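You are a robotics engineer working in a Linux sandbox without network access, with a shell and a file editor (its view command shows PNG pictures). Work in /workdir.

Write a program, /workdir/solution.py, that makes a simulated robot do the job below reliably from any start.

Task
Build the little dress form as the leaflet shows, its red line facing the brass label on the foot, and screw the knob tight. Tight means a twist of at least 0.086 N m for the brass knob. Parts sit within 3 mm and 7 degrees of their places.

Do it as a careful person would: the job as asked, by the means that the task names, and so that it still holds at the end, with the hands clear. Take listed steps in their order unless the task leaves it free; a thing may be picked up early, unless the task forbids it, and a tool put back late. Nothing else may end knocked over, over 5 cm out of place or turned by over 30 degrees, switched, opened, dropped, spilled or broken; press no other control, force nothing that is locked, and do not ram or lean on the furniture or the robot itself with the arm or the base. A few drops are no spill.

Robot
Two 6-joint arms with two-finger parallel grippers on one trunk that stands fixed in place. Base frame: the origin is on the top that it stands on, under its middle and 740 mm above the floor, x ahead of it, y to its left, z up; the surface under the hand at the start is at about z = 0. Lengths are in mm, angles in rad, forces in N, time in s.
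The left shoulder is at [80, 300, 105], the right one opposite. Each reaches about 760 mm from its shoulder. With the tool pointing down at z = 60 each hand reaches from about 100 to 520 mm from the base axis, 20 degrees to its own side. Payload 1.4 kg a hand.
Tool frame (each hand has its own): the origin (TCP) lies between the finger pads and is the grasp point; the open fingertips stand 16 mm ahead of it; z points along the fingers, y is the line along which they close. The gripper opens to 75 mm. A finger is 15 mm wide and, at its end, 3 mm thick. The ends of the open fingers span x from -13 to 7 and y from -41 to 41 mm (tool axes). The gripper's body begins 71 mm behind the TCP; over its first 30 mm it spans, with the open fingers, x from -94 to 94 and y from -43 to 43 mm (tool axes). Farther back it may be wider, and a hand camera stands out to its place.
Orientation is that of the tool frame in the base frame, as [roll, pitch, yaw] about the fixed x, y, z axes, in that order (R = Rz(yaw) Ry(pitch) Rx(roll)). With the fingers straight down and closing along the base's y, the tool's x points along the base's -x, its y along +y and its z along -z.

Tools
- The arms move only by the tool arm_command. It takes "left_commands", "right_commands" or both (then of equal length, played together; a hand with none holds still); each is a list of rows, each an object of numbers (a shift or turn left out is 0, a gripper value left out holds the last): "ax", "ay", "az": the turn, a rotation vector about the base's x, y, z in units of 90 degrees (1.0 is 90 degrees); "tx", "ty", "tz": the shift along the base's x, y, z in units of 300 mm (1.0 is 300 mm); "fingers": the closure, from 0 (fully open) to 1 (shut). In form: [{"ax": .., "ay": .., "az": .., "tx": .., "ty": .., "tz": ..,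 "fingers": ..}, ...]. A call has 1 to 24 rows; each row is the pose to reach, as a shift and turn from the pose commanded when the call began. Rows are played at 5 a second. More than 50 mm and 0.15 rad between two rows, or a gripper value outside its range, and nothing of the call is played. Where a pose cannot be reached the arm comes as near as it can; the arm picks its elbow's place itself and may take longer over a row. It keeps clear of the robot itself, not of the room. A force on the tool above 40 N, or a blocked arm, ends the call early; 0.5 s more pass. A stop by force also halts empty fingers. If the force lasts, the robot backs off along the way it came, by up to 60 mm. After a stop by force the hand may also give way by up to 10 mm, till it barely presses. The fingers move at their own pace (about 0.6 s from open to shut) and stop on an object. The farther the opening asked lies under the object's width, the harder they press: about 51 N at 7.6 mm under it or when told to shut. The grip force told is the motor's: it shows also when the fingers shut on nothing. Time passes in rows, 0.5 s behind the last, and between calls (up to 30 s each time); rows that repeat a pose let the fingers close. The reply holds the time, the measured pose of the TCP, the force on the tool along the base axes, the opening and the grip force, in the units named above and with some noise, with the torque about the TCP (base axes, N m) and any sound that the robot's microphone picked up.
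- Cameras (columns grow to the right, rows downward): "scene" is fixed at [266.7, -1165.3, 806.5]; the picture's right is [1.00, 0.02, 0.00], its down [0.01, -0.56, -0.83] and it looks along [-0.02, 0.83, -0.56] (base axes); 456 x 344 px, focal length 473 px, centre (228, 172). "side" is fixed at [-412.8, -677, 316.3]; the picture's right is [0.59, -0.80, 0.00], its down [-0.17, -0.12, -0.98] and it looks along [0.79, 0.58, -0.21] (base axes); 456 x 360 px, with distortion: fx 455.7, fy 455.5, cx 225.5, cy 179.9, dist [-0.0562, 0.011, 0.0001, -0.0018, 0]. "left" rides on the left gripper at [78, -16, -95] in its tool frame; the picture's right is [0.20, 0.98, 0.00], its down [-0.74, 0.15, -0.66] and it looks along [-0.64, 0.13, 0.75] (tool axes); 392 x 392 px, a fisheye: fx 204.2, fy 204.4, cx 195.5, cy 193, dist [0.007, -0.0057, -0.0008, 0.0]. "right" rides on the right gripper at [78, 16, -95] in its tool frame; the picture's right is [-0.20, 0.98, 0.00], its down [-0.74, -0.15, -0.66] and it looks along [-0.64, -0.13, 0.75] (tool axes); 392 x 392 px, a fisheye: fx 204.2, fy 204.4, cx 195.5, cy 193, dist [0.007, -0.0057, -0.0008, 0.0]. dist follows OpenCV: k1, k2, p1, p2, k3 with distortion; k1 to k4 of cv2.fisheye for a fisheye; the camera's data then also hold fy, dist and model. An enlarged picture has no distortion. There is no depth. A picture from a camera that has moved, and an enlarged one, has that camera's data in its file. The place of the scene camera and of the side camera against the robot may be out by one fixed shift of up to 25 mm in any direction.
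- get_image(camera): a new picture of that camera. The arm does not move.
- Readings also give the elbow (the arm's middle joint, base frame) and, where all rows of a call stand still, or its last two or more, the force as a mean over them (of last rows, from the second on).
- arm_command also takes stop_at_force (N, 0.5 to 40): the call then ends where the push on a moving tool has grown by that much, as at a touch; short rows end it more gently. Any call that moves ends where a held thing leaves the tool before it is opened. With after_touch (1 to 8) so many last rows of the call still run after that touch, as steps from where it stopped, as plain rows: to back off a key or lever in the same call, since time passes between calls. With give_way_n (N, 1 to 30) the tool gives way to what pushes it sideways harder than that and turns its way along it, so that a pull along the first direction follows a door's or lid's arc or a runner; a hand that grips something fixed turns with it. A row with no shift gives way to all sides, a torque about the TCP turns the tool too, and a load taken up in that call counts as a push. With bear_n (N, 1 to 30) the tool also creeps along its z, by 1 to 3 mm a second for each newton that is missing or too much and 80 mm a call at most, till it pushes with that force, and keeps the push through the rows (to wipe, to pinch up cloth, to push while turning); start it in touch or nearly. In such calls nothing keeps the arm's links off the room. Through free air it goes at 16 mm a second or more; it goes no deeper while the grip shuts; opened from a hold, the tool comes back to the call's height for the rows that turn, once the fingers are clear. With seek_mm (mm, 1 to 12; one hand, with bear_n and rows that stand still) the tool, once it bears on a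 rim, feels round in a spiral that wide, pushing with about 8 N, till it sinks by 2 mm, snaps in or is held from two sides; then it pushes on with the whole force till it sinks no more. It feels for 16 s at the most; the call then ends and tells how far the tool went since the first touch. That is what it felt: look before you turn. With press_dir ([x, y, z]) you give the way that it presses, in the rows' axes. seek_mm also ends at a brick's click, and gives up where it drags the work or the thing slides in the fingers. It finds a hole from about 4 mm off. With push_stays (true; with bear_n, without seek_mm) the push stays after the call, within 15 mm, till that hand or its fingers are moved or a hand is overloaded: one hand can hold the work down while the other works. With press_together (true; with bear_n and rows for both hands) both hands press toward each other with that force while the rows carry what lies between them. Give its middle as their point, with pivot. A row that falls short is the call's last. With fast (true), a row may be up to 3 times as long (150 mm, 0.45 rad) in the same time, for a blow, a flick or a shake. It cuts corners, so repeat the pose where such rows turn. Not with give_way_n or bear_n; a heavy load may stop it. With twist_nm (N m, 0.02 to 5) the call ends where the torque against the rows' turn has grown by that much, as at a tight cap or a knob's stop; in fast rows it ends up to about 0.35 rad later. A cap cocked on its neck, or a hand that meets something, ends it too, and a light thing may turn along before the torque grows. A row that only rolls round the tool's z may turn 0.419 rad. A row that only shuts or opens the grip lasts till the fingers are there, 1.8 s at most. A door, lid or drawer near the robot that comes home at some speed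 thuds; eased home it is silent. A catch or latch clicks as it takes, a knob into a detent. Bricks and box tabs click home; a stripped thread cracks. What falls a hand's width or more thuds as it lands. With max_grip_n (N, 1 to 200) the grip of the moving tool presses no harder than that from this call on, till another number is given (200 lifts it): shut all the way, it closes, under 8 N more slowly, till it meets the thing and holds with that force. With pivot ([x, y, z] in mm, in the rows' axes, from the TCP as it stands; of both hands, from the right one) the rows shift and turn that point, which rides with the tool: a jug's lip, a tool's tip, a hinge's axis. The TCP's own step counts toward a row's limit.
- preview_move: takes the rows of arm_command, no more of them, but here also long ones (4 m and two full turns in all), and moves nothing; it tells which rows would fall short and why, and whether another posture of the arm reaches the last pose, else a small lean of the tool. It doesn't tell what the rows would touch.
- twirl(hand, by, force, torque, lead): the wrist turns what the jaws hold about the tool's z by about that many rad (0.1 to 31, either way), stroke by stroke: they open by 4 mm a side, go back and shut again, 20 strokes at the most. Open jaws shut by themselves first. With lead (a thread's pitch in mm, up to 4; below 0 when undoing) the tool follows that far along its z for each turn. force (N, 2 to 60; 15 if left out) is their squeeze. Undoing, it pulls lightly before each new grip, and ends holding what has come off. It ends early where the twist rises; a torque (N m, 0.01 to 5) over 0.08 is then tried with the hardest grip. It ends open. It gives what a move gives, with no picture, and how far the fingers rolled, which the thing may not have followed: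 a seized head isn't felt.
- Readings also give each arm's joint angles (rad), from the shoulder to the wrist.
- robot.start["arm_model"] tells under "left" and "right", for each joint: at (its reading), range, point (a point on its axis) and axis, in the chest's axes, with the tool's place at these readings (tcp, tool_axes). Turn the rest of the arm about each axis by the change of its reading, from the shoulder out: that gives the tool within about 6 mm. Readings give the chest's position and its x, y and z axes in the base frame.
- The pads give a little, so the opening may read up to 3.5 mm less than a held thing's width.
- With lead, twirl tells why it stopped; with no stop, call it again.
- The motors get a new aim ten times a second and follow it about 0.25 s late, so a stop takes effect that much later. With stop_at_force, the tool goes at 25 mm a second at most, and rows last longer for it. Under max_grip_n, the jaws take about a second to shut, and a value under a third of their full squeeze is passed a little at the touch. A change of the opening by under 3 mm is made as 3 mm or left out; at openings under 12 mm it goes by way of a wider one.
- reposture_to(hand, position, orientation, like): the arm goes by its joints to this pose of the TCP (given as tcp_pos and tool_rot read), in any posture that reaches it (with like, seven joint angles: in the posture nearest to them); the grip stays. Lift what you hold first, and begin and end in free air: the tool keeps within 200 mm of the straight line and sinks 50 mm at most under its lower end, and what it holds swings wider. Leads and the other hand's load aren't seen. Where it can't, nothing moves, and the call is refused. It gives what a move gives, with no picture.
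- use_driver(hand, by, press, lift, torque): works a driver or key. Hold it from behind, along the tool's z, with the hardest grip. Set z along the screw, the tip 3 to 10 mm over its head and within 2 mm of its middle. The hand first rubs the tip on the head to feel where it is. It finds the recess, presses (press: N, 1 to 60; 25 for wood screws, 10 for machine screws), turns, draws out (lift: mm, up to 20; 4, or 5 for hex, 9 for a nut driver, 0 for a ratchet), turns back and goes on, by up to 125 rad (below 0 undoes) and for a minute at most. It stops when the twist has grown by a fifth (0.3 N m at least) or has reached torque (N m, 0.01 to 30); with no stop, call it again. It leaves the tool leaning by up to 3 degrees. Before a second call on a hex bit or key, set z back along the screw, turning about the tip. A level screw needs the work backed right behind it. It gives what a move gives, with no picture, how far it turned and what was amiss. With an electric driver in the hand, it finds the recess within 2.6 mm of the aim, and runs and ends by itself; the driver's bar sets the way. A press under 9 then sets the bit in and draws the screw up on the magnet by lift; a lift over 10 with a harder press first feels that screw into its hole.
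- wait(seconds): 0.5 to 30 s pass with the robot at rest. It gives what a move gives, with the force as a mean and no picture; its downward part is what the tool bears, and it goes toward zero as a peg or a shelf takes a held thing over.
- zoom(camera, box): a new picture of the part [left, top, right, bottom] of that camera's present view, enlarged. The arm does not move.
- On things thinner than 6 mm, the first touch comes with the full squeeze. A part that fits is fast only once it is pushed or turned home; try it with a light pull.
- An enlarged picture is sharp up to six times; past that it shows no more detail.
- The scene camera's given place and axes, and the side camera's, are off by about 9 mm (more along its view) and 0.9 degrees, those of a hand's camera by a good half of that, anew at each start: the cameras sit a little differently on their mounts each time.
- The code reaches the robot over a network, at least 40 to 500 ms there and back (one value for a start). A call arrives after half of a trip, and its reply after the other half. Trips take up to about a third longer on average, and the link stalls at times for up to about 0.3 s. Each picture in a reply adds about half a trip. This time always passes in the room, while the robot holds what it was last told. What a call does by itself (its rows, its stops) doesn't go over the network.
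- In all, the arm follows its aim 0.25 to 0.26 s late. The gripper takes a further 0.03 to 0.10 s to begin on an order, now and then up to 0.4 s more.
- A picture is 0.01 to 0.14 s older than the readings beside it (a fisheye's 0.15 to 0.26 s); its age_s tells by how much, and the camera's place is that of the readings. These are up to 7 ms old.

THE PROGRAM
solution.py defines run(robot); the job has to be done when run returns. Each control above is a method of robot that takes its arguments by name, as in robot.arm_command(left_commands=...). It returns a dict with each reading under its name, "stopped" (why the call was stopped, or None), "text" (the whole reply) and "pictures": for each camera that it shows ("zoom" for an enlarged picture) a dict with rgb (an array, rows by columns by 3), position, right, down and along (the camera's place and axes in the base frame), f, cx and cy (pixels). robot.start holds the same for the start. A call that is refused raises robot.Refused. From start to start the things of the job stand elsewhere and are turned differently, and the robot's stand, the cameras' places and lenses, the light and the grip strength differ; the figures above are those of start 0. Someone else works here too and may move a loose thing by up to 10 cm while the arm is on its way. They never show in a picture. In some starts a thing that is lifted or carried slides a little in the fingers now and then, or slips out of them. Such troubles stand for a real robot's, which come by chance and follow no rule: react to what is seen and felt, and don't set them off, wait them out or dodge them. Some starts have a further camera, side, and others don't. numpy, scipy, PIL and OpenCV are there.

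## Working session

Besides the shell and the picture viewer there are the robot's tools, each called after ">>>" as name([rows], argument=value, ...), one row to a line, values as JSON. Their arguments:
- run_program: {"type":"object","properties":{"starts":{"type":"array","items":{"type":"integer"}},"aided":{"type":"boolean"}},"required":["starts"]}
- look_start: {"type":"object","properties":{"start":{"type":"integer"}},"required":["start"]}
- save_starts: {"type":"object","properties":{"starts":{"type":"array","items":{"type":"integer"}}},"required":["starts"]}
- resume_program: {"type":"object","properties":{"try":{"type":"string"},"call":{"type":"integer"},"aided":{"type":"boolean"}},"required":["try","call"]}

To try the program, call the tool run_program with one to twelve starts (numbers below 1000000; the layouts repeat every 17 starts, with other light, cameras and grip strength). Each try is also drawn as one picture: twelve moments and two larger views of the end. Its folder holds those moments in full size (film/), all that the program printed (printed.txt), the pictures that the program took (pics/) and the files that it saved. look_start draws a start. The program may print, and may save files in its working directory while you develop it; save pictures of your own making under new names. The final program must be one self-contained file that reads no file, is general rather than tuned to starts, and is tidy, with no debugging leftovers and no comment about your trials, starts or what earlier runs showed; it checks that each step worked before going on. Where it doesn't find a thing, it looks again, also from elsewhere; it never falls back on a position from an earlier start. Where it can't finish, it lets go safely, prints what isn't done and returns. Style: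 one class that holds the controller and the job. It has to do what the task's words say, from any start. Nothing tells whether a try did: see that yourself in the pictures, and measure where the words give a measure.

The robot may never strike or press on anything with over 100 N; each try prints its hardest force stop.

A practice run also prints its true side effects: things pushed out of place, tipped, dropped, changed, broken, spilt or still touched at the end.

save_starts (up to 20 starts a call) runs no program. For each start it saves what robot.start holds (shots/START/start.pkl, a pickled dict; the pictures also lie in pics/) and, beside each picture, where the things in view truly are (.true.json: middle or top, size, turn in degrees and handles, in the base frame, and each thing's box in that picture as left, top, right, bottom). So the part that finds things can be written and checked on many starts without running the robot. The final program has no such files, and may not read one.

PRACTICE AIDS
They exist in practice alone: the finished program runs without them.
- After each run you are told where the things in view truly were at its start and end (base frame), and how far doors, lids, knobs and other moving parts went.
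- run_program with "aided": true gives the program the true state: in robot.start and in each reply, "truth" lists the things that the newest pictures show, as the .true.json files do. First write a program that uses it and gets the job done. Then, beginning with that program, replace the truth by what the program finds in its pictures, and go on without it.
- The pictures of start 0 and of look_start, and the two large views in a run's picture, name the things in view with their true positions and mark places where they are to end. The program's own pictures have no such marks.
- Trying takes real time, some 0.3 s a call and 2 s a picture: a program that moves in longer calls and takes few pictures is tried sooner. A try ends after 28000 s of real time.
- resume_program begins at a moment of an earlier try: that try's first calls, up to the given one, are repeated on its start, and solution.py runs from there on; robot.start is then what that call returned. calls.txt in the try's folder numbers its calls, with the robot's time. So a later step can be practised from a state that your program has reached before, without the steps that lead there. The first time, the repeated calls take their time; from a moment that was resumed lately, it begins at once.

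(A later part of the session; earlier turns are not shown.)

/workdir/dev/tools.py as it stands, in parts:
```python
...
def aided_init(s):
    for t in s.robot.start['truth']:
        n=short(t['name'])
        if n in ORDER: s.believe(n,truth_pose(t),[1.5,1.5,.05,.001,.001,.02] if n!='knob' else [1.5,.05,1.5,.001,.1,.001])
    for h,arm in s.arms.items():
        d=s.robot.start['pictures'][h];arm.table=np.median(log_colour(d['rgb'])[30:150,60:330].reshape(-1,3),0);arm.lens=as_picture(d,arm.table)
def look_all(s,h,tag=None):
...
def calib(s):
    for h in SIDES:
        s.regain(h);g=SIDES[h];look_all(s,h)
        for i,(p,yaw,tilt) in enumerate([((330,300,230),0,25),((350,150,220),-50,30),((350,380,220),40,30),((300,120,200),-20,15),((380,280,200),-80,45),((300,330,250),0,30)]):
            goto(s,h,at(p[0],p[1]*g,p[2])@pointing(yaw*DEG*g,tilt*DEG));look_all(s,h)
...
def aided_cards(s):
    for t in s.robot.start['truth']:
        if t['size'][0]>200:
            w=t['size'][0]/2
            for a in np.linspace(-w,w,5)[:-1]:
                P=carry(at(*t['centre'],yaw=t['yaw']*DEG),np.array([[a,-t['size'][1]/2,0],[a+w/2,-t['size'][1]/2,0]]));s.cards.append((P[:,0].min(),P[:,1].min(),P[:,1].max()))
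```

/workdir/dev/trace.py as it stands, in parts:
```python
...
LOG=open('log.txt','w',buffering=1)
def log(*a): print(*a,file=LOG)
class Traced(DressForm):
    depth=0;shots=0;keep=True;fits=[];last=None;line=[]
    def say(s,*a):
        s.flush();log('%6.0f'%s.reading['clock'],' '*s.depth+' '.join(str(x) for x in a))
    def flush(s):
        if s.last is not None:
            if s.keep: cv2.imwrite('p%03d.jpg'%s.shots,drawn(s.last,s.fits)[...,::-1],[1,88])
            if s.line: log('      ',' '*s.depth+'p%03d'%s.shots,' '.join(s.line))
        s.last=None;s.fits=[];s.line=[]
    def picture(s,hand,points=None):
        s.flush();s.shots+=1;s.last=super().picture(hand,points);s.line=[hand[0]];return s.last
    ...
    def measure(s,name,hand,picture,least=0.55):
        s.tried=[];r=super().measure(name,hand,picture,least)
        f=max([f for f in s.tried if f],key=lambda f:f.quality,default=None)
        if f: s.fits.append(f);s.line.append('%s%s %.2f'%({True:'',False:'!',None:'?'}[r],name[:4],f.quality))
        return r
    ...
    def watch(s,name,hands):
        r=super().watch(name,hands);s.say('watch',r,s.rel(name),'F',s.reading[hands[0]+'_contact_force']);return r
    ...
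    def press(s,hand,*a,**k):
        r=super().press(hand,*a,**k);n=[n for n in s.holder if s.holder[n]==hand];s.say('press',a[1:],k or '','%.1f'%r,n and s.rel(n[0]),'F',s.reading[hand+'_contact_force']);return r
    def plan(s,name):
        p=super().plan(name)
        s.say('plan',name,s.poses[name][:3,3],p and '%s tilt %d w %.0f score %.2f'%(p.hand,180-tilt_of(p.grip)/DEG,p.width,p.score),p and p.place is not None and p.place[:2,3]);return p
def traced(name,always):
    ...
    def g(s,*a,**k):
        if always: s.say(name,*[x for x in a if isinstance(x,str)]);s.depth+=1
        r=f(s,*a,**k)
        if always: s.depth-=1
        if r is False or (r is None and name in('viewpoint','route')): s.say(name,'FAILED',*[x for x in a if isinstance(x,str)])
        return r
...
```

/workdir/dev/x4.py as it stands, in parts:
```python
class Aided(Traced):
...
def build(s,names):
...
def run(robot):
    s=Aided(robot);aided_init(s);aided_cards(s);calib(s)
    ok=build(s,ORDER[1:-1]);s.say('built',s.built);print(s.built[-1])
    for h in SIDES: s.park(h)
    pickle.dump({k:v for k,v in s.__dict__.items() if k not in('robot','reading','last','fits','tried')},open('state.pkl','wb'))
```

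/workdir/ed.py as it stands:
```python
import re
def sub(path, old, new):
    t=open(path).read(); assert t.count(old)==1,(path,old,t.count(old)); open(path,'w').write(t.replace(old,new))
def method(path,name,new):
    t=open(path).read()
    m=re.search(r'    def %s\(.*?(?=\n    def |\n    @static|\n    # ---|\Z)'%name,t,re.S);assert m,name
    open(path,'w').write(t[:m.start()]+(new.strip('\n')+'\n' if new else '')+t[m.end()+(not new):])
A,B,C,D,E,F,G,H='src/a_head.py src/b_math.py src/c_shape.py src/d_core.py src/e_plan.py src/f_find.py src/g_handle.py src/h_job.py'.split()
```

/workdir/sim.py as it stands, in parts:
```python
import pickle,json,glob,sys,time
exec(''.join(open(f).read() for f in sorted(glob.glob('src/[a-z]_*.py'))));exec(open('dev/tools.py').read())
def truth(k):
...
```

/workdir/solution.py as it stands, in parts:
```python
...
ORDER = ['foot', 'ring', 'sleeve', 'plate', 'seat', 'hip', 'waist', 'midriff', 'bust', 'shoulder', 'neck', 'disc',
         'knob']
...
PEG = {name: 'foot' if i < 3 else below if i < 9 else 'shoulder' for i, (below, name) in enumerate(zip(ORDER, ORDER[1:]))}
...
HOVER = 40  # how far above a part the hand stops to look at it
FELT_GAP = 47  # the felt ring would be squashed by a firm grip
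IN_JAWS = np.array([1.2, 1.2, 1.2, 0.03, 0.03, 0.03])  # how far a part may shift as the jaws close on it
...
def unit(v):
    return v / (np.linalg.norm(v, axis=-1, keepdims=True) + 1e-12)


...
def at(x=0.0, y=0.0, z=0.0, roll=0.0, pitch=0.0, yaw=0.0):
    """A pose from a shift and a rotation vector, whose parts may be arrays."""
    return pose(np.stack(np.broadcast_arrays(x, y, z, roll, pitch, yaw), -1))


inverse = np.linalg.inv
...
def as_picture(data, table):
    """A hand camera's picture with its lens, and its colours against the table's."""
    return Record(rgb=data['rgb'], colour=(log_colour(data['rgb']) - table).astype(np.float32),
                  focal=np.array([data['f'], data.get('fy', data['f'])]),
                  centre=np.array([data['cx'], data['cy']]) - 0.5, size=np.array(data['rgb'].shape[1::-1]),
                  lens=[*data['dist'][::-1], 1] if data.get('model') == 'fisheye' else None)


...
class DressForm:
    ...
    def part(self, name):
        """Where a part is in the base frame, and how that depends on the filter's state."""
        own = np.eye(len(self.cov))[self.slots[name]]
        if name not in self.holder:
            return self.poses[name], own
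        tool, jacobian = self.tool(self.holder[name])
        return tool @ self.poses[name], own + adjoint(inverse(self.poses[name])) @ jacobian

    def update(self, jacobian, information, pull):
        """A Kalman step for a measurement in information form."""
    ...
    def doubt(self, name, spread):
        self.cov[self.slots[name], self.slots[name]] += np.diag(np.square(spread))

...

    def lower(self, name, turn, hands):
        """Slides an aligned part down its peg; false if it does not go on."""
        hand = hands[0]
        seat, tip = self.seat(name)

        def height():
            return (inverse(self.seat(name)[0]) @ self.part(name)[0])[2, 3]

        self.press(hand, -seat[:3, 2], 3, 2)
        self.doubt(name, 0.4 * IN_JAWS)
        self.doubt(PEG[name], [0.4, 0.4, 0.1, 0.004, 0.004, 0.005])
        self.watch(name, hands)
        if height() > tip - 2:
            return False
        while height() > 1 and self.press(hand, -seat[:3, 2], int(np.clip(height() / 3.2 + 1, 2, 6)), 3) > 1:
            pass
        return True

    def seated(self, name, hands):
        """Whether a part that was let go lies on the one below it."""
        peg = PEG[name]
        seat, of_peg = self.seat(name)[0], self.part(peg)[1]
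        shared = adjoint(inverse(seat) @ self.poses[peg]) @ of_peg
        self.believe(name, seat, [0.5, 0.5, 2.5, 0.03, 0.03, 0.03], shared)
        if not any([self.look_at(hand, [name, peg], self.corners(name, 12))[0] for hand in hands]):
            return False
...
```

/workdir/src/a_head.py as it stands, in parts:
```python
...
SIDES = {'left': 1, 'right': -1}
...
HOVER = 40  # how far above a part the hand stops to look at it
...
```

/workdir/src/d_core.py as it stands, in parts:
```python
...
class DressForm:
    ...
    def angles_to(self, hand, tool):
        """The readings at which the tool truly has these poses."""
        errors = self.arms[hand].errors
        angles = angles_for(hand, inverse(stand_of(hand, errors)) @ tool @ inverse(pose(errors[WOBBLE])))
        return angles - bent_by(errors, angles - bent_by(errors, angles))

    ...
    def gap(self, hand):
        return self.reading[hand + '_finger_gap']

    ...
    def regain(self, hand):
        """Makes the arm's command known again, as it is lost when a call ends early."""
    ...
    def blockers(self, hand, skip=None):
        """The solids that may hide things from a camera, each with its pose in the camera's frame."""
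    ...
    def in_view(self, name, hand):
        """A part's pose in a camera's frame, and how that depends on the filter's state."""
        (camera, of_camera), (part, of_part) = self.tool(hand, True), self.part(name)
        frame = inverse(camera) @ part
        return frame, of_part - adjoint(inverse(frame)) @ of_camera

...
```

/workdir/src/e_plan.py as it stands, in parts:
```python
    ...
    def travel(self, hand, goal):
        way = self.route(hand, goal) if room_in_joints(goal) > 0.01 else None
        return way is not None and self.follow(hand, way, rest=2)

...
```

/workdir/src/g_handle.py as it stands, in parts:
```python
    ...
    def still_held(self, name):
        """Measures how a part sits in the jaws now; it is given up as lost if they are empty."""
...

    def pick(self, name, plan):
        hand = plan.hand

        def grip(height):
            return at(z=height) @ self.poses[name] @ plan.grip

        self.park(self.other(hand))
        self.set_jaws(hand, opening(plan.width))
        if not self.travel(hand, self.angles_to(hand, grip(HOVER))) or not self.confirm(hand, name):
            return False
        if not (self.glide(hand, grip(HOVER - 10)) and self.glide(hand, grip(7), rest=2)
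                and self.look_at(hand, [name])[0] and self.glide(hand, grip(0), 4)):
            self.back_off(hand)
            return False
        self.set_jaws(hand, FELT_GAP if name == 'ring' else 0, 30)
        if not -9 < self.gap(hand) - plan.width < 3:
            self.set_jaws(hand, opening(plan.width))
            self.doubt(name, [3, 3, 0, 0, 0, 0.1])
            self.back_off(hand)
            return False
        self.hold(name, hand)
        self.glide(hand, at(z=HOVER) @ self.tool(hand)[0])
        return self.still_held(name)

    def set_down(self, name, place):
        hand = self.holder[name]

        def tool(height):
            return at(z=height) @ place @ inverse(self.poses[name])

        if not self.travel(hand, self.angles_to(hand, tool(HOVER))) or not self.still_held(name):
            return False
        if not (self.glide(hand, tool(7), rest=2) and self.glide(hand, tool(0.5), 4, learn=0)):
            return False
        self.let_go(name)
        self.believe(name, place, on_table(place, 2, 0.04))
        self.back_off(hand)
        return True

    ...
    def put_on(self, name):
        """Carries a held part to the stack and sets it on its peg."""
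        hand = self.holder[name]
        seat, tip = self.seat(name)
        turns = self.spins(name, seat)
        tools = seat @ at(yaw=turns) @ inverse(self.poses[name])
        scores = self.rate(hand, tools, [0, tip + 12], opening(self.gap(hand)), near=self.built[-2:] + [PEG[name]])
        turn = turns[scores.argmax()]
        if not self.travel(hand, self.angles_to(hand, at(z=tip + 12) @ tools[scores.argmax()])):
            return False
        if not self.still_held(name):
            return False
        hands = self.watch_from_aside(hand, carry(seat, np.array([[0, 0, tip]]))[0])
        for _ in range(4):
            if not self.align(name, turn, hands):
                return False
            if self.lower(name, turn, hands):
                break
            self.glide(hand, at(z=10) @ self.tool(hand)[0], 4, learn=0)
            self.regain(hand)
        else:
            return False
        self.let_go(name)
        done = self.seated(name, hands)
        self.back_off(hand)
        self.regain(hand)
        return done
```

View /workdir/v/a.png

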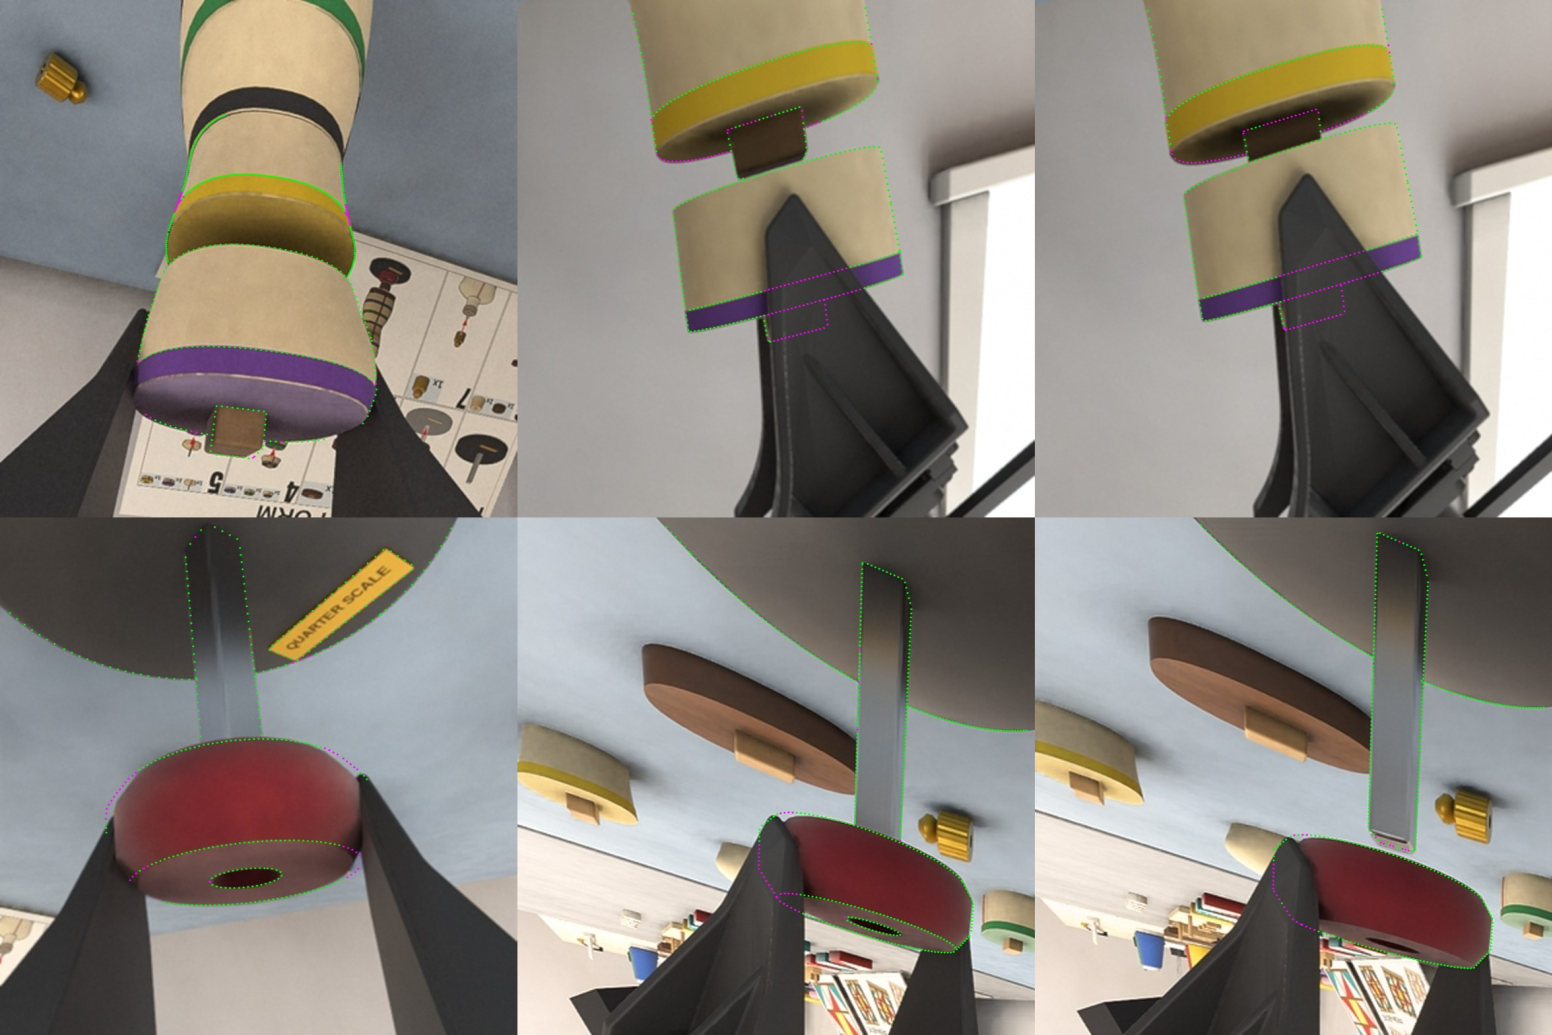

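```bash
cd /workdir && L(){ grep -v '^ *p[0-9]' runs/$1/log.txt | cut -c1-110; }; for r in 022_start0 022_start2; do L $r | grep -E -B1 'press \([3-6], 2|seated|FAILED|STOP|put_on' | grep -v -E '^--|before|gap|press \(2, 2' | head -80; done
```

```text
    50 put_on ring
    69  watch True [-0.    0.26 65.11  0.28 -0.01  0.57] F [-0.3, -1.0, 0.2]
    71  press (3, 2)  7.6 [ 0.39  0.35 57.54  0.23  0.02  0.59] F [0.6, 0.4, 1.4]
    80  seated True [-0.25  0.16 -0.01  0.02  0.13  0.26]
   102 put_on sleeve
   148  watch True [ 0.11  0.45 47.78  0.18 -0.14 -0.06] F [2.1, -2.6, 0.8]
   150  press (3, 2)  5.8 [ 0.23  0.28 42.01 -0.18 -0.1  -0.04] F [1.1, -2.7, 0.6]
   159  seated True [ 0.27 -0.38 -0.27  0.22 -0.05  0.68]
   183 put_on plate
   196  watch True [ 0.49 -0.   11.97 -0.22  0.26 -0.12] F [-0.6, 0.4, 0.3]
   198  press (3, 2)  8.1 [ 0.2  -0.32  3.86 -0.2   0.33 -0.16] F [-0.6, 0.4, 1.0]
   201  seated True [-0.06 -0.16  0.06 -0.1  -0.01 -0.55]
   224 put_on seat
   256  watch True [ 0.65 -0.07 12.77 -0.03 -0.1  -0.03] F [2.0, -2.4, 0.6]
   258  press (3, 2)  7.5 [ 0.45  0.01  5.25 -0.18 -0.08  0.06] F [2.4, -3.2, 0.4]
   261  seated True [ 0.26 -0.26  0.19  0.04 -0.35 -0.08]
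   322 put_on hip
   347  watch True [-0.26 -0.13 10.44  0.01  0.21  0.01] F [1.1, 1.7, 1.3]
   349  press (3, 2)  7.0 [-0.28 -0.14  3.5  -0.02 -0.03  0.06] F [1.7, 0.8, 1.2]
   352  seated True [-0.29 -0.41  0.14 -0.06 -0.03  0.32]
   402 put_on waist
   427  watch True [ 0.47 -0.22 12.12 -0.05 -0.28  0.31] F [2.1, -0.3, 1.1]
   429  press (3, 2)  7.6 [ 0.45  0.17  4.49 -0.01 -0.25  0.31] F [2.2, 0.4, 0.7]
   432  seated True [ 0.42  0.33 -0.01 -0.46 -0.15  0.32]
   455 set_down midriff
   459  STOPPED stopped in row 8 (right hand): the held thing left the tool; the commanded pose is now the mea
   460  travel FAILED right
   460 set_down FAILED midriff
   460 lose midriff
   462 still_held FAILED midriff
   508 put_on midriff
   535  watch True [-0.    0.27 11.8   0.01 -0.04  0.08] F [1.6, 0.1, 0.6]
   537  press (3, 2)  8.2 [-0.4   0.2   3.59  0.01 -0.01  0.08] F [1.0, 1.1, 1.7]
   540  seated True [ 0.28  0.04 -0.01 -0.19 -0.09 -0.  ]
   596 put_on bust
   612  watch True [ 0.07 -0.05 12.29  0.01 -0.16  0.14] F [2.1, 0.7, 1.9]
   614  press (3, 2)  5.0 [ 0.57 -0.41  7.3  -0.17 -0.71  0.13] F [0.4, 1.8, 2.4]
   614  watch True [ 0.29 -0.35  7.63 -0.4  -0.74  0.17] F [0.4, 1.8, 2.4]
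   614  lower FAILED bust
   642  watch True [ 0.51 -0.2  12.15  0.03 -0.03 -0.09] F [1.1, 1.6, 1.0]
   644  press (3, 2)  4.8 [ 0.58 -0.43  7.38 -0.12 -0.69 -0.09] F [0.5, 1.2, 1.8]
   644  watch True [ 0.38 -0.36  7.36 -0.29 -0.61 -0.18] F [0.5, 1.2, 1.8]
   644  lower FAILED bust
   668  watch True [ 0.53 -0.19 11.81  0.23 -0.05 -0.04] F [1.8, 1.6, 1.5]
   670  press (3, 2)  7.9 [ 0.13 -0.42  3.91  0.23 -0.13 -0.03] F [1.7, 0.9, 1.7]
   673  seated True [-0.01  0.03 -0.15 -0.11 -0.1   2.01]
   698 put_on shoulder
   743  watch True [ 0.29 -0.39 11.84  0.29 -0.07  0.53] F [1.2, 1.7, 1.1]
   745  press (3, 2)  4.2 [ 1.87  0.29  7.75  0.16 -0.9   0.7 ] F [1.7, 0.2, 1.1]
   748  seated True [ 0.3   0.15 -0.13 -0.08 -0.26 -1.65]
   772 put_on neck
   794  watch True [ 0.33 -0.51 41.77  0.05  0.04 -0.26] F [1.4, 1.2, 1.8]
   796  press (3, 2)  6.3 [-0.21 -0.47 35.49  0.04 -0.2  -0.27] F [1.8, 0.8, 1.6]
   802  seated True [ 0.18 -0.45 -0.1   0.06  0.29  0.12]
   857 put_on disc
   878  watch True [ 0.1   0.26 23.27 -0.04  0.12  0.24] F [1.2, 2.0, 2.2]
   880  press (3, 2)  7.6 [-0.18  0.14 15.7  -0.07 -0.    0.27] F [0.8, 2.0, 1.5]
   884  seated True [-0.4  -0.03  0.08  0.01  0.27  0.38]
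    53 put_on ring
    70  watch True [ 0.27 -0.11 64.88 -0.45 -0.24  0.38] F [0.7, -1.5, 0.8]
    72  press (3, 2)  7.0 [-0.3  -0.05 57.87 -0.22 -0.08  0.37] F [1.3, -1.4, 1.4]
    83  seated True [-0.28  0.13 -0.14  0.08 -0.08  0.06]
   108 put_on sleeve
   144  watch True [-0.14  0.16 48.18 -0.02 -0.18  0.25] F [0.3, -0.5, 0.5]
   146  press (3, 2)  7.5 [-0.11  0.24 40.72  0.06 -0.06  0.24] F [0.7, -0.8, 1.3]
   154  seated True [-0.47  0.18 -0.25 -0.04  0.01  0.43]
   179 put_on plate
   202  watch True [ 0.15  0.01 11.49 -0.16 -0.22 -0.03] F [-0.2, -1.4, 0.2]
   204  press (3, 2)  8.0 [-0.1  -0.15  3.52 -0.21 -0.3   0.01] F [0.0, 0.2, 1.1]
   208  seated True [-0.   -0.25 -0.03 -0.12 -0.    0.17]
   232 put_on seat
   256  watch True [-0.3   0.05 11.87  0.12  0.38 -0.3 ] F [1.8, -0.2, 0.1]
   258  press (3, 2)  7.4 [-0.26 -0.22  4.52  0.1   0.47 -0.25] F [1.3, -0.8, 0.6]
   261  seated True [-0.26  0.28  0.1  -0.07 -0.02 -0.35]
   321 put_on hip
   384  watch True [-0.36 -0.05 12.57  0.12  0.14  0.04] F [1.4, -1.0, 1.0]
   386  press (3, 2)  8.6 [-0.14 -0.18  3.98  0.05  0.02  0.12] F [1.0, -0.5, 1.5]
   390  seated True [ 0.01 -0.41  0.17  0.02  0.03 -0.29]
   416 put_on waist
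   453  watch True [-0.2   0.19 14.01 -0.12  0.01  0.25] F [1.7, 0.0, 0.8]
   455  press (3, 2)  6.6 [ 0.09 -0.07  7.43 -0.12  0.    0.25] F [2.3, -0.3, 0.6]
   455  watch True [-0.21  0.22  7.47 -0.5   0.2  -0.15] F [2.3, -0.3, 0.6]
   455  lower FAILED waist
   476  watch True [-0.12 -0.19 11.48 -0.16  0.05 -0.03] F [1.2, 0.1, 1.2]
   478  press (3, 2)  5.7 [ 0.14  0.24  5.78  0.05  0.17 -0.15] F [1.5, -0.9, 1.1]
   482  seated True [-0.13  0.19  0.11 -0.16  0.39  0.01]
   543 put_on midriff
   546  STOPPED stopped in row 7 (left hand): the held thing left the tool; the commanded pose is now the meas
   547  travel FAILED left
   547 put_on FAILED midriff
   547 lose midriff
   549 still_held FAILED midriff
   564 put_on midriff
   579  watch True [-0.49 -0.17 11.88  0.22 -0.1  -0.02] F [1.3, -1.6, 1.4]
   581  press (3, 2)  8.0 [-0.37 -0.66  3.85  0.17 -0.08  0.08] F [0.7, -1.1, 0.2]
   585  seated True [ 0.04 -0.21  0.11 -0.06  0.15 -0.33]
   644 put_on bust
   669  watch True [-0.41 -0.5  12.54 -0.37 -0.42  0.  ] F [0.5, -1.6, 0.2]
   671  press (3, 2)  5.0 [-0.58 -0.24  7.62  0.06  0.21 -0.04] F [0.8, -0.7, 2.5]
   671  watch True [-0.1  -0.64  7.82  0.07  0.49  0.01] F [0.8, -0.7, 2.5]
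   671  lower FAILED bust
   685  watch True [-0.08  0.4  12.11 -0.04 -0.06  0.02] F [1.0, -0.3, 1.7]
   687  press (3, 2)  3.5 [-1.17  0.93  8.68  0.61  0.91 -0.02] F [0.6, -1.4, 1.3]
   687  watch True [-0.25  0.21  8.5   0.53  1.54 -0.15] F [0.6, -1.4, 1.3]
   687  lower FAILED bust
   703  watch True [-0.04  0.33 12.54 -0.06 -0.03  0.08] F [0.8, -1.7, 1.4]
   705  press (3, 2)  4.6 [-1.06  0.6   8.01  0.33  0.6   0.12] F [1.5, -1.0, 3.1]
   705  watch True [ 0.05 -0.23  8.06  0.53  1.31 -0.03] F [1.5, -1.0, 3.1]
   705  lower FAILED bust
   740  watch True [ 0.13 -0.23 12.36 -0.12 -0.04 -0.03] F [0.8, 0.0, 0.7]
   742  press (3, 2)  4.1 [-1.11  0.28  8.29  0.42  0.74 -0.02] F [1.1, -0.9, 1.5]
   742  watch True [ 0.11 -0.4   7.95  0.66  1.33  0.12] F [1.1, -0.9, 1.5]
   742  lower FAILED bust
   745 put_on FAILED bust
```

```bash
cd /workdir && for r in 022_start0 022_start2; do grep -A7 'pick ring' runs/$r/log.txt | grep -v '^ *p[0-9]' | cut -c1-110;  grep -B1 -A12 'press (3, 2)' runs/$r/log.txt | grep -v '^ *p[0-9]'| head -12 | cut -c1-110; done; grep -A12 '745  press' runs/022_start0/log.txt | cut -c1-110; grep -B8 -A6 'STOPPED' runs/022_start0/log.txt | cut -c1-110
```

```text
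    33 pick ring
    49  gap 47.5 2.3
    50 put_on ring
    69  watch True [-0.    0.26 65.11  0.28 -0.01  0.57] F [-0.3, -1.0, 0.2]
    71  press (3, 2)  7.6 [ 0.39  0.35 57.54  0.23  0.02  0.59] F [0.6, 0.4, 1.4]
    71  watch True [ 0.41  0.41 57.38  0.54 -0.96 -0.02] F [0.6, 0.4, 1.4]
    74  press (6, 3)  17.1 [ 0.48  0.36 40.29  0.54 -1.   -0.08] F [0.0, -0.8, 1.4]
    76  press (6, 3)  17.2 [ 1.08  0.27 23.05  0.5  -1.01 -0.08] F [0.7, -0.1, 0.5]
    78  press (6, 3)  18.1 [ 1.25  0.28  4.94  0.38 -0.87 -0.09] F [0.2, 0.2, -0.3]
    78  press (2, 3)  4.2 [ 1.34 -0.13  0.74  0.31 -1.04 -0.15] F [0.7, 0.3, 1.3]
    80  before [ 1.34 -0.13  0.74  0.31 -1.04 -0.15]
    80  seated True [-0.25  0.16 -0.01  0.02  0.13  0.26]
    83 plan sleeve [223.14 -64.51  -0.03] left tilt 33 w 32 score 0.99 False
--
   148  watch True [ 0.11  0.45 47.78  0.18 -0.14 -0.06] F [2.1, -2.6, 0.8]
    35 pick ring
    52  gap 47.2 2.0
    53 put_on ring
    70  watch True [ 0.27 -0.11 64.88 -0.45 -0.24  0.38] F [0.7, -1.5, 0.8]
    72  press (3, 2)  7.0 [-0.3  -0.05 57.87 -0.22 -0.08  0.37] F [1.3, -1.4, 1.4]
    72  watch True [-0.14 -0.31 58.12 -0.16  0.25  0.04] F [1.3, -1.4, 1.4]
    74  press (6, 3)  14.7 [-0.65  0.   43.52  0.19  0.74 -0.11] F [0.0, -0.5, 1.1]
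    76  press (6, 3)  13.8 [-0.83  0.33 29.74  0.39  1.04 -0.19] F [-0.4, 0.2, 0.9]
    78  press (6, 3)  18.2 [-1.38  0.54 11.53  0.33  0.92 -0.26] F [0.2, -0.8, 1.2]
    80  press (4, 3)  10.5 [-1.34  0.68  1.01  0.43  1.01 -0.21] F [0.0, -0.2, 1.5]
    81  press (2, 3)  1.2 [-2.37  1.14 -0.18  0.57  1.32 -0.18] F [-2.4, 0.5, 6.1]
    83  before [-2.37  1.14 -0.18  0.57  1.32 -0.18]
    83  seated True [-0.28  0.13 -0.14  0.08 -0.08  0.06]
--
   144  watch True [-0.14  0.16 48.18 -0.02 -0.18  0.25] F [0.3, -0.5, 0.5]
   745  press (3, 2)  4.2 [ 1.87  0.29  7.75  0.16 -0.9   0.7 ] F [1.7, 0.2, 1.1]
        p176 r shou 1.00 bust 0.93
        p177 l shou 0.67 bust 0.73
   745  watch True [ 0.47 -0.09  5.92  2.49 -0.42 -0.63] F [1.7, 0.2, 1.1]
   747  press (2, 3)  5.1 [-0.08 -0.03  0.82  2.5  -0.2  -0.58] F [1.7, -0.1, 2.8]
   748  before [-0.08 -0.03  0.82  2.5  -0.2  -0.58]
        p178 r shou 1.00 bust 0.84
        p179 l shou 0.56 bust 0.97
   748  seated True [ 0.3   0.15 -0.13 -0.08 -0.26 -1.65]
   752 plan neck [333.22 229.96  -0.  ] right tilt 42 w 29 score 0.98 False
   752 pick neck
        p180 r neck 0.97 disc 1.00
        p181 r neck 0.96
   432  seated True [ 0.42  0.33 -0.01 -0.46 -0.15  0.32]
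   436 plan midriff [ 183.71 -248.34   -0.01] right tilt 9 w 50 score 0.66 [240.   0.]
   436 pick midriff
        p111 r midr 0.86 foot 0.99 ring 1.00 slee 1.00 plat 1.00 seat 0.94 hip 0.96 wais 0.98 shou 0.99 knob 1
        p112 r midr 0.95
   454  gap 48.2 27.5
       p113 r midr 0.93
   455 set_down midriff
   459  STOPPED stopped in row 8 (right hand): the held thing left the tool; the commanded pose is now the mea
   460  travel FAILED right
   460 set_down FAILED midriff
   460 lose midriff
   462 still_held FAILED midriff
   462 truth {'name': 'midriff section', 'centre': [209.0, -218.0, 18.0], 'size': [66.0, 50.0, 35.0], 'yaw': -
   462 plan midriff [ 209. -218.    0.] right tilt 3 w 50 score 0.65 [240.   0.]
```

```bash
cd /workdir && python - <<'EOF'
from ed import *
sub(A,"FELT_GAP = 47 ","FELT_GAP = 48.4 ")
sub('dev/trace.py',"class Traced(DressForm):\n","""class Counted:
    def __init__(s,robot): s._r=robot;s.calls=0;s.start=robot.start;s.Refused=robot.Refused
    def __getattr__(s,k):
        def f(**a):
            s.calls+=1;return getattr(s._r,k)(**a)
        return f
SKIP=('robot','reading','last','fits','tried','shapes','finger','line')
class Traced(DressForm):
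    def __init__(s,robot):
        super().__init__(Counted(robot))
        if 'STATE' in globals():
            import base64,zlib
            s.robot.calls,d=pickle.loads(zlib.decompress(base64.b64decode(STATE)));s.__dict__.update(d)
    def mark(s):
        import zlib
        open('state%d.pkl'%s.robot.calls,'wb').write(zlib.compress(pickle.dumps((s.robot.calls,{k:v for k,v in s.__dict__.items() if k not in SKIP}))));return '#%d'%s.robot.calls
""")
sub('dev/trace.py',"if always: s.say(name,*[x for x in a if isinstance(x,str)]);","if always: s.say(name,*[x for x in a if isinstance(x,str)],s.mark());")
sub('dev/trace.py',"    def plan(s,name):\n        p=super().plan(name)\n        s.say('plan',name,","    def plan(s,name):\n        m=s.mark();p=super().plan(name)\n        s.say('plan',name,m,")
sub('dev/tools.py',"arm.lens=as_picture(d,arm.table)","arm.lens=as_picture(d,arm.table);del arm.lens.rgb,arm.lens.colour")
sub('dev/x4.py',"s=Aided(robot);aided_init(s);aided_cards(s);calib(s)\n    ok=build(s,ORDER[1:-1]);s.say('built',s.built);","s=Aided(robot)\n    if not s.poses: aided_init(s);aided_cards(s);calib(s)\n    ok=build(s,ORDER[len(s.built):-1]);s.say('built',s.built,s.mark());")
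sub('dev/x4.py',"    pickle.dump({k:v for k,v in s.__dict__.items() if k not in('robot','reading','last','fits','tried')},open('state.pkl','wb'))\n","")
method(G,'lower','''
    def lower(self, name, turn, hands):
        """Slides an aligned part down its peg; false if it does not go on."""
        hand = hands[0]
        seat, tip = self.seat(name)

        def height():
            return (inverse(self.seat(name)[0]) @ self.part(name)[0])[2, 3]

        def onward(rows, force):
            ahead = self.seat(name)[0] @ at(z=height() - 25)
            return self.press(hand, unit((ahead - self.part(name)[0])[:3, 3]), rows, force)

        onward(3, 2)
        if height() > tip - 3 and name != 'ring':
            onward(5, 6)
        self.doubt(name, 0.4 * IN_JAWS)
        self.doubt(PEG[name], [0.4, 0.4, 0.1, 0.004, 0.004, 0.005])
        self.watch(name, hands)
        if height() > tip - 2.5:
            return False
        while height() > 1 and onward(int(np.clip(height() / 3.2 + 1, 2, 6)), 3) > 1:
            pass
        return True
''')
EOF
cat > mkr <<'EOF'
#!/bin/bash
# mkr RUN START CALL files...
d=$(printf 'runs/%03d_start%s' $1 $2); c=$3; shift 3
./mk "$@"; echo "STATE='$(base64 -w0 $d/state$c.pkl)'" >> solution.py
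EOF
chmod +x mkr; cat > lg <<'EOF'
#!/bin/bash
# lg RUN START [pattern]
grep -v '^ *p[0-9]' $(printf 'runs/%03d_start%s' $1 $2)/log.txt | grep -E "${3:-.}" | cut -c1-${W:-125}
EOF
chmod +x lg; ./mk dev/tools.py dev/trace.py dev/x4.py
```

```text
(no output)
```

>>> run_program(starts=[2,3,7], aided=true)

```text
start 2: the program ran to its end; ended at 295 s after 195 calls; force stops 0; side effects: form hip is still touched; picture: runs/023_start2/film.png
truly, at the start (base frame, mm): iron foot middle [324.0, 233.0, 42.0], turned -167.0 degrees; felt ring middle [382.0, 5.0, 9.0], turned 169.0 degrees; turned sleeve middle [426.0, 113.0, 18.0], turned 175.0 degrees; oval plate middle [180.0, -22.0, 11.0], turned -76.0 degrees; seat section middle [360.0, 421.0, 18.0], turned -158.0 degrees; hip section middle [422.0, -152.0, 19.0], turned -18.0 degrees; waist section middle [462.0, 279.0, 18.0], turned -83.0 degrees; midriff section middle [270.0, -158.0, 18.0], turned -13.0 degrees; bust section middle [237.0, 367.0, 20.0], turned -4.0 degrees; shoulder section middle [256.0, -251.0, 36.0], turned -14.0 degrees; neck section middle [211.0, 87.0, 9.0], turned -103.0 degrees; neck disc middle [198.0, 214.0, 5.0], turned 35.0 degrees; brass knob middle [481.0, 144.0, 11.0], turned -117.0 degrees; figure card middle [595.0, -188.0, 120.0], turned -93.0 degrees; leaflet middle [643.0, 451.0, 133.0], turned -92.0 degrees
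truly, at the end (base frame, mm): iron foot middle [324.0, 233.0, 42.0], turned -167.0 degrees; felt ring middle [325.0, 233.0, 29.0], turned -169.0 degrees; turned sleeve middle [325.0, 233.0, 56.0], turned 178.0 degrees; oval plate middle [324.0, 233.0, 85.0], turned 13.0 degrees; seat section middle [324.0, 232.0, 104.0], turned -167.0 degrees; hip section middle [269.0, -492.0, 415.0], turned -45.0 degrees; waist section middle [462.0, 279.0, 18.0], turned -83.0 degrees; midriff section middle [270.0, -158.0, 18.0], turned -13.0 degrees; bust section middle [237.0, 367.0, 20.0], turned -4.0 degrees; shoulder section middle [256.0, -251.0, 36.0], turned -14.0 degrees; neck section middle [211.0, 87.0, 9.0], turned -103.0 degrees; neck disc middle [198.0, 214.0, 5.0], turned 35.0 degrees; brass knob middle [481.0, 144.0, 11.0], turned -117.0 degrees
seat

start 3: the program ran to its end; ended at 911 s after 680 calls; force stops 0; side effects: none; picture: runs/023_start3/film.png
truly, at the start (base frame, mm): iron foot middle [221.0, 195.0, 42.0], turned -150.0 degrees; felt ring middle [489.0, 79.0, 9.0], turned -88.0 degrees; turned sleeve middle [468.0, 207.0, 18.0], turned 9.0 degrees; oval plate middle [223.0, 24.0, 11.0], turned 8.0 degrees; seat section middle [257.0, 469.0, 18.0], turned 86.0 degrees; hip section middle [421.0, -103.0, 19.0], turned -77.0 degrees; waist section middle [398.0, 93.0, 18.0], turned -102.0 degrees; midriff section middle [161.0, -173.0, 18.0], turned -85.0 degrees; bust section middle [379.0, 211.0, 20.0], turned -117.0 degrees; shoulder section middle [280.0, -279.0, 36.0], turned 5.0 degrees; neck section middle [552.0, 155.0, 9.0], turned 63.0 degrees; neck disc middle [305.0, 336.0, 5.0], turned -30.0 degrees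; brass knob middle [308.0, 18.0, 11.0], turned 32.0 degrees; leaflet middle [665.0, 429.0, 133.0], turned -90.0 degrees; figure card middle [652.0, -71.0, 120.0], turned -96.0 degrees
truly, at the end (base frame, mm): iron foot middle [221.0, 195.0, 42.0], turned -150.0 degrees; felt ring middle [222.0, 196.0, 29.0], turned -45.0 degrees; turned sleeve middle [222.0, 195.0, 56.0], turned -3.0 degrees; oval plate middle [222.0, 196.0, 85.0], turned 30.0 degrees; seat section middle [223.0, 194.0, 104.0], turned -150.0 degrees; hip section middle [223.0, 195.0, 131.0], turned -150.0 degrees; waist section middle [223.0, 196.0, 158.0], turned -150.0 degrees; midriff section middle [222.0, 197.0, 184.0], turned -150.0 degrees; bust section middle [221.0, 199.0, 212.0], turned -150.0 degrees; shoulder section middle [222.0, 198.0, 258.0], turned -150.0 degrees; neck section middle [223.0, 196.0, 262.0], turned 38.0 degrees; neck disc middle [222.0, 196.0, 276.0], turned -75.0 degrees; brass knob middle [308.0, 18.0, 11.0], turned 32.0 degrees
disc

start 7: the program ran to its end; ended at 898 s after 596 calls; force stops 0; side effects: form bust is still touched; picture: runs/023_start7/film.png
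truly, at the start (base frame, mm): iron foot middle [379.0, 25.0, 42.0], turned 87.0 degrees; felt ring middle [518.0, 48.0, 9.0], turned -86.0 degrees; turned sleeve middle [196.0, 271.0, 18.0], turned 68.0 degrees; oval plate middle [227.0, -35.0, 11.0], turned 61.0 degrees; seat section middle [502.0, 158.0, 18.0], turned 81.0 degrees; hip section middle [451.0, -325.0, 19.0], turned 23.0 degrees; waist section middle [236.0, 106.0, 18.0], turned -147.0 degrees; midriff section middle [81.0, -141.0, 18.0], turned -165.0 degrees; bust section middle [336.0, 485.0, 20.0], turned -116.0 degrees; shoulder section middle [357.0, -220.0, 36.0], turned -91.0 degrees; neck section middle [428.0, 244.0, 9.0], turned -142.0 degrees; neck disc middle [364.0, 206.0, 5.0], turned -179.0 degrees; brass knob middle [460.0, -110.0, 11.0], turned -17.0 degrees; leaflet middle [654.0, 346.0, 133.0], turned -91.0 degrees; figure card middle [640.0, -158.0, 120.0], turned -88.0 degrees
truly, at the end (base frame, mm): iron foot middle [379.0, 25.0, 42.0], turned 87.0 degrees; felt ring middle [379.0, 25.0, 29.0], turned -94.0 degrees; turned sleeve middle [379.0, 24.0, 56.0], turned 24.0 degrees; oval plate middle [379.0, 25.0, 85.0], turned 87.0 degrees; seat section middle [377.0, 25.0, 104.0], turned 87.0 degrees; hip section middle [377.0, 24.0, 131.0], turned 87.0 degrees; waist section middle [378.0, 24.0, 158.0], turned 87.0 degrees; midriff section middle [379.0, 23.0, 184.0], turned 86.0 degrees; bust section middle [263.0, 490.0, 429.0], turned -137.0 degrees; shoulder section middle [357.0, -220.0, 36.0], turned -91.0 degrees; neck section middle [428.0, 244.0, 9.0], turned -142.0 degrees; neck disc middle [364.0, 206.0, 5.0], turned -179.0 degrees; brass knob middle [460.0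, -110.0, 11.0], turned -17.0 degrees
midriff
```

```bash
cd /workdir && ./lg 23 2 | tail -14; echo; ./lg 23 7 | sed -n '/put_on bust/,$p' | grep -v 'press (2, 2)' | head -40; echo; ./lg 23 3 'FAIL|STOP|5, 6|seated|SOUND'; ./lg 23 7 'FAIL|STOP|5, 6|seated|SOUND' | head -20
```

```text
   249  watch True [-0.18 -0.47  8.94 -0.24  0.1  -0.27] F [1.3, -0.3, 0.2]
   251  press (3, 2)  6.6 [-0.25 -0.34  2.35 -0.13  0.19 -0.24] F [1.3, -0.3, -0.2]
   251  watch True [-0.29  0.    1.76  0.69  0.11 -0.41] F [1.3, -0.3, -0.2]
   253  press (2, 3)  2.5 [ 0.22  0.06 -0.7   0.75  0.36 -0.43] F [1.0, -0.1, 2.7]
   254  before [ 0.22  0.06 -0.7   0.75  0.36 -0.43]
   254  seated True [ 0.12 -0.02 -0.52  1.35 -0.01  0.05]
   258 plan hip #175 [ 422.65 -156.02    0.02] right tilt 33 w 58 score 0.71 [240. -30.]
   258 pick hip #175
   278  gap 56.5 27.5
   280 set_down hip #187
   285  STOPPED stopped in row 17 (right hand): the held thing left the tool; the commanded pose is now the measured one
   286  travel FAILED right
   286 set_down FAILED hip
   286 built ['foot', 'ring', 'sleeve', 'plate', 'seat'] #192

   699 put_on bust #460
   713  watch True [ 1.76  0.96 24.49  0.14 -0.1   1.71] F [-1.4, 1.0, -1.1]
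   733  watch True [ 2.1   1.54 23.66 -0.73  0.25  0.31] F [2.1, -0.6, 0.7]
   752  watch True [-0.67  0.46  9.84  0.1  -0.06 -0.02] F [2.5, -1.3, 1.5]
   754  press (3, 2)  1.8 [-1.76 -0.24  8.12 -0.97  0.68 -0.25] F [2.5, -0.4, 2.7]
   756  press (5, 6)  0.3 [-3.78 -0.23  7.77 -2.03  1.77 -0.51] F [2.3, 0.2, 4.5]
   756  watch True [-0.44 -0.14  7.99 -2.26  2.85  0.31] F [2.3, 0.2, 4.5]
   756  lower FAILED bust
   760  watch True [ 0.14  5.81 13.45 -0.81  1.7   0.65] F [-0.9, -0.5, -2.1]
   763  watch True [-0.14 -0.44 13.31  0.88 -0.25  0.22] F [1.5, -1.3, 1.5]
   765  press (3, 2)  5.5 [-1.41 -0.58  7.88  0.63  0.27  0.03] F [2.7, -0.3, 3.4]
   767  press (5, 6)  0.1 [-3.07 -0.53  7.76 -0.36  1.31 -0.22] F [2.6, -0.3, 4.8]
   767  watch True [-0.6  -0.63  8.2  -0.38  2.22  0.24] F [2.6, -0.3, 4.8]
   767  lower FAILED bust
   770  watch True [-0.92  3.58 11.48  0.8   0.78  0.29] F [-0.9, 0.2, -0.6]
   787  watch True [-0.7   1.05 17.89  0.27 -0.01  0.08] F [2.2, -0.9, 1.9]
   809  watch True [-0.64  0.14 13.72 -0.09  0.    0.59] F [2.8, -0.5, 1.1]
   811  press (3, 2)  4.2 [-1.21  0.47  9.57 -0.61  0.45  0.56] F [2.6, 0.2, 1.5]
   813  press (5, 6)  0.7 [-4.56 -0.89  8.91 -1.99  2.03  0.13] F [2.3, 0.3, 3.8]
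   813  watch True [-1.07  0.91  8.66 -2.7   3.31  0.49] F [2.3, 0.3, 3.8]
   813  lower FAILED bust
   816  watch True [-2.36  4.75 14.06 -1.54  1.98  0.95] F [-0.7, -0.6, -1.1]
   836  watch True [-1.96  0.07 11.84  0.68 -0.32  0.2 ] F [4.1, -1.2, 0.9]
   848  watch True [-0.87 -0.04 12.66  0.1  -0.35  0.09] F [1.7, -0.4, 1.0]
   855  watch True [ 0.38  0.11 15.67 -0.03  0.02  0.06] F [3.2, 0.0, 1.9]
   861  watch True [-0.89 -0.09  9.17  0.27 -0.56 -0.31] F [2.9, -1.3, 1.6]
   875  watch True [-1.74 -0.37 10.65 -0.11  0.19  0.24] F [3.1, 0.4, 1.5]
   880  watch True [-0.17  0.   12.37 -0.06  0.36  0.32] F [3.6, -1.8, 1.5]
   882  press (3, 2)  3.1 [-0.6   0.44  9.3  -0.79  0.8   0.29] F [3.1, -0.3, 2.9]
   883  press (5, 6)  0.6 [-4.73 -0.68  8.79 -2.28  2.56 -0.17] F [2.5, -0.3, 4.5]
   883  watch True [-0.8   0.66  8.63 -2.85  4.16  0.88] F [2.5, -0.3, 4.5]
   883  lower FAILED bust
   887 put_on FAILED bust
   887 built ['foot', 'ring', 'sleeve', 'plate', 'seat', 'hip', 'waist', 'midriff'] #593

    40 pick FAILED ring
    52  STOPPED stopped in row 3 (right hand): the held thing left the tool; the commanded pose is now the measured one
    81  lower FAILED ring
   107  seated True [-0.29 -0.17 -0.25 -0.21  0.11  0.29]
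   163  press (5, 6)  15.8 [ 0.02 -0.2  27.68 -0.29 -0.36  0.13] F [0.4, -0.6, 1.0]
   169  seated True [-0.26 -0.03 -0.13 -0.12  0.02 -0.01]
   232  press (5, 6)  8.4 [ 0.47  0.45  0.04  0.68  0.1  -0.39] F [-2.1, -1.3, 6.6]
   234  seated True [ 0.14 -0.08  0.03 -0.14 -0.14  0.1 ]
   296  press (5, 6)  7.9 [ 0.03  0.23 -0.5  -0.36  0.05 -0.34] F [-1.0, -0.1, 4.9]
   298  seated True [-0.29 -0.14 -0.03 -0.13  0.13  0.1 ]
   328  viewpoint FAILED left
   350  press (5, 6)  0.5 [ 0.01 -0.21  7.65 -0.73  1.    0.01] F [-0.9, 3.1, 3.2]
   350  lower FAILED hip
   387  press (5, 6)  6.2 [ 0.29 -0.28  1.66 -0.03  0.65 -0.23] F [0.1, 1.7, 1.0]
   390  seated True [ 0.04 -0.29 -0.22  0.16 -0.58 -0.03]
   411  viewpoint FAILED left
   455  press (5, 6)  0.2 [-1.86 -1.18  9.07 -1.14  1.95  0.07] F [-0.8, 1.6, 3.9]
   455  lower FAILED waist
   475  press (5, 6)  0.5 [-1.76 -1.29 10.33 -0.76  1.17  0.06] F [0.2, 2.9, 3.2]
   475  lower FAILED waist
   512  press (5, 6)  0.3 [-0.36 -0.69  7.87 -1.5   1.71  0.05] F [0.4, 2.5, 3.9]
   512  lower FAILED waist
   530  seated True [ 0.58 -0.36  0.35  0.13  0.83 -0.22]
   639  seated True [ 0.28 -0.04 -0.07  0.08  0.02 -0.03]
   711  seated True [-0.24  0.15 -0.07 -0.13  0.05  0.25]
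   791  press (5, 6)  7.1 [-1.59  1.94 -0.56  1.07  0.97  0.05] F [-0.7, 0.0, 4.2]
   793  seated True [ 0.04  0.37 -0.13 -0.67  0.   -0.1 ]
   850  seated True [ 0.31  0.68 -0.13 -0.33  0.17 -0.11]
   899  seated True [ 0.67  0.16  0.18 -0.23 -0.03  0.14]
    53  STOPPED stopped in row 4 (left hand): the held thing left the tool; the commanded pose is now the measured one
    99  lower FAILED ring
   116  lower FAILED ring
   176  seated True [ 0.22  0.09 -0.32  0.03 -0.12  0.7 ]
   197 pick FAILED sleeve
   301  seated True [-0.53 -0.29  0.05  0.26  0.26 -0.17]
   374  seated True [-0.03 -0.21  0.03 -0.13  0.17 -0.29]
   458  seated True [ 0.02  0.22 -0.13  0.4   0.06  0.2 ]
   521  seated True [ 0.02  0.25 -0.22 -0.18 -0.04  0.2 ]
   574  seated True [ 0.97  0.23  0.01  0.   -0.22  0.29]
   670  press (5, 6)  6.2 [ 0.04 -0.17  0.71 -1.    0.97  0.05] F [1.1, -0.5, 3.6]
   672  seated True [-0.05  0.29 -0.05  0.11  0.27 -0.02]
   756  press (5, 6)  0.3 [-3.78 -0.23  7.77 -2.03  1.77 -0.51] F [2.3, 0.2, 4.5]
   756  lower FAILED bust
   767  press (5, 6)  0.1 [-3.07 -0.53  7.76 -0.36  1.31 -0.22] F [2.6, -0.3, 4.8]
   767  lower FAILED bust
   813  press (5, 6)  0.7 [-4.56 -0.89  8.91 -1.99  2.03  0.13] F [2.3, 0.3, 3.8]
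   813  lower FAILED bust
   883  press (5, 6)  0.6 [-4.73 -0.68  8.79 -2.28  2.56 -0.17] F [2.5, -0.3, 4.5]
   883  lower FAILED bust
```

```bash
cd /workdir && grep -B4 'pick FAILED' runs/023_start3/log.txt runs/023_start7/log.txt -h | cut -c1-150; python - <<'EOF'
from ed import *
sub(G,"    def pick(self, name, plan):",'''    def bring(self, name, frame):
        """Carries a held part to a pose in free air, going on if it has only slid in the jaws."""
        hand = self.holder[name]
        for _ in range(3):
            arrived = self.travel(hand, self.angles_to(hand, frame @ inverse(self.poses[name])))
            if not self.still_held(name):
                return False
            if arrived:
                return True
        return False

    def pick(self, name, plan):''')
sub(G,"if not self.travel(hand, self.angles_to(hand, tool(HOVER))) or not self.still_held(name):","if not self.bring(name, at(z=HOVER) @ place):")
sub(G,"""        if not self.travel(hand, self.angles_to(hand, at(z=tip + 12) @ tools[scores.argmax()])):
            return False
        if not self.still_held(name):
            return False
""","""        if not self.bring(name, seat @ at(z=tip + 12, yaw=turn)):
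            return False
""")
sub(G,"""        onward(3, 2)
        if height() > tip - 3 and name != 'ring':
            onward(5, 6)
""","""        onward(3, 2)
        if height() > tip - 3:
            onward(2, 2)
""")
sub(G,"""            self.regain(hand)
        else:""","""            self.regain(hand)
            self.doubt(PEG[name], [2, 2, 0.2, 0.02, 0.02, 0.02] * np.array(PEG[name] != 'foot'))
        else:""")
sub('dev/trace.py',"        if f: s.fits.append(f);","        if r and picture.lens is None: pickle.dump((name,hand,dict(s.holder),s.in_view(name,hand)[0],picture.colour.astype(np.float16),picture.focal,picture.centre,[(b,g) for _,b,g in s.blockers(hand,name)[:2]],{n:s.in_view(n,hand)[0] for n in s.poses},{h:(inverse(s.tool(hand,True)[0])@s.tool(h)[0],s.gap(h)) for h in SIDES}),VIEWS);VIEWS.flush()\n        if f: s.fits.append(f);")
sub('dev/trace.py',"def log(*a)","VIEWS=open('views.pkl','wb')\ndef log(*a)")
EOF
./mk dev/tools.py dev/trace.py dev/x4.py
```

```text
    31 plan ring #26 [490.21  78.66  -0.  ] right tilt 36 w 54 score 0.99 False
    31 pick ring #26
        p015 r !ring 0.03 slee 0.96 wais 0.95 bust 0.94 neck 1.00
    40  lose ring #30
    40 pick FAILED ring
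--
   179 plan sleeve #131 [193.98 270.81  -0.  ] right tilt 39 w 32 score 0.98 False
   179 pick sleeve #131
        p053 r slee 0.94 bust 0.68
       p054 r !slee 0.05
   197 pick FAILED sleeve
```

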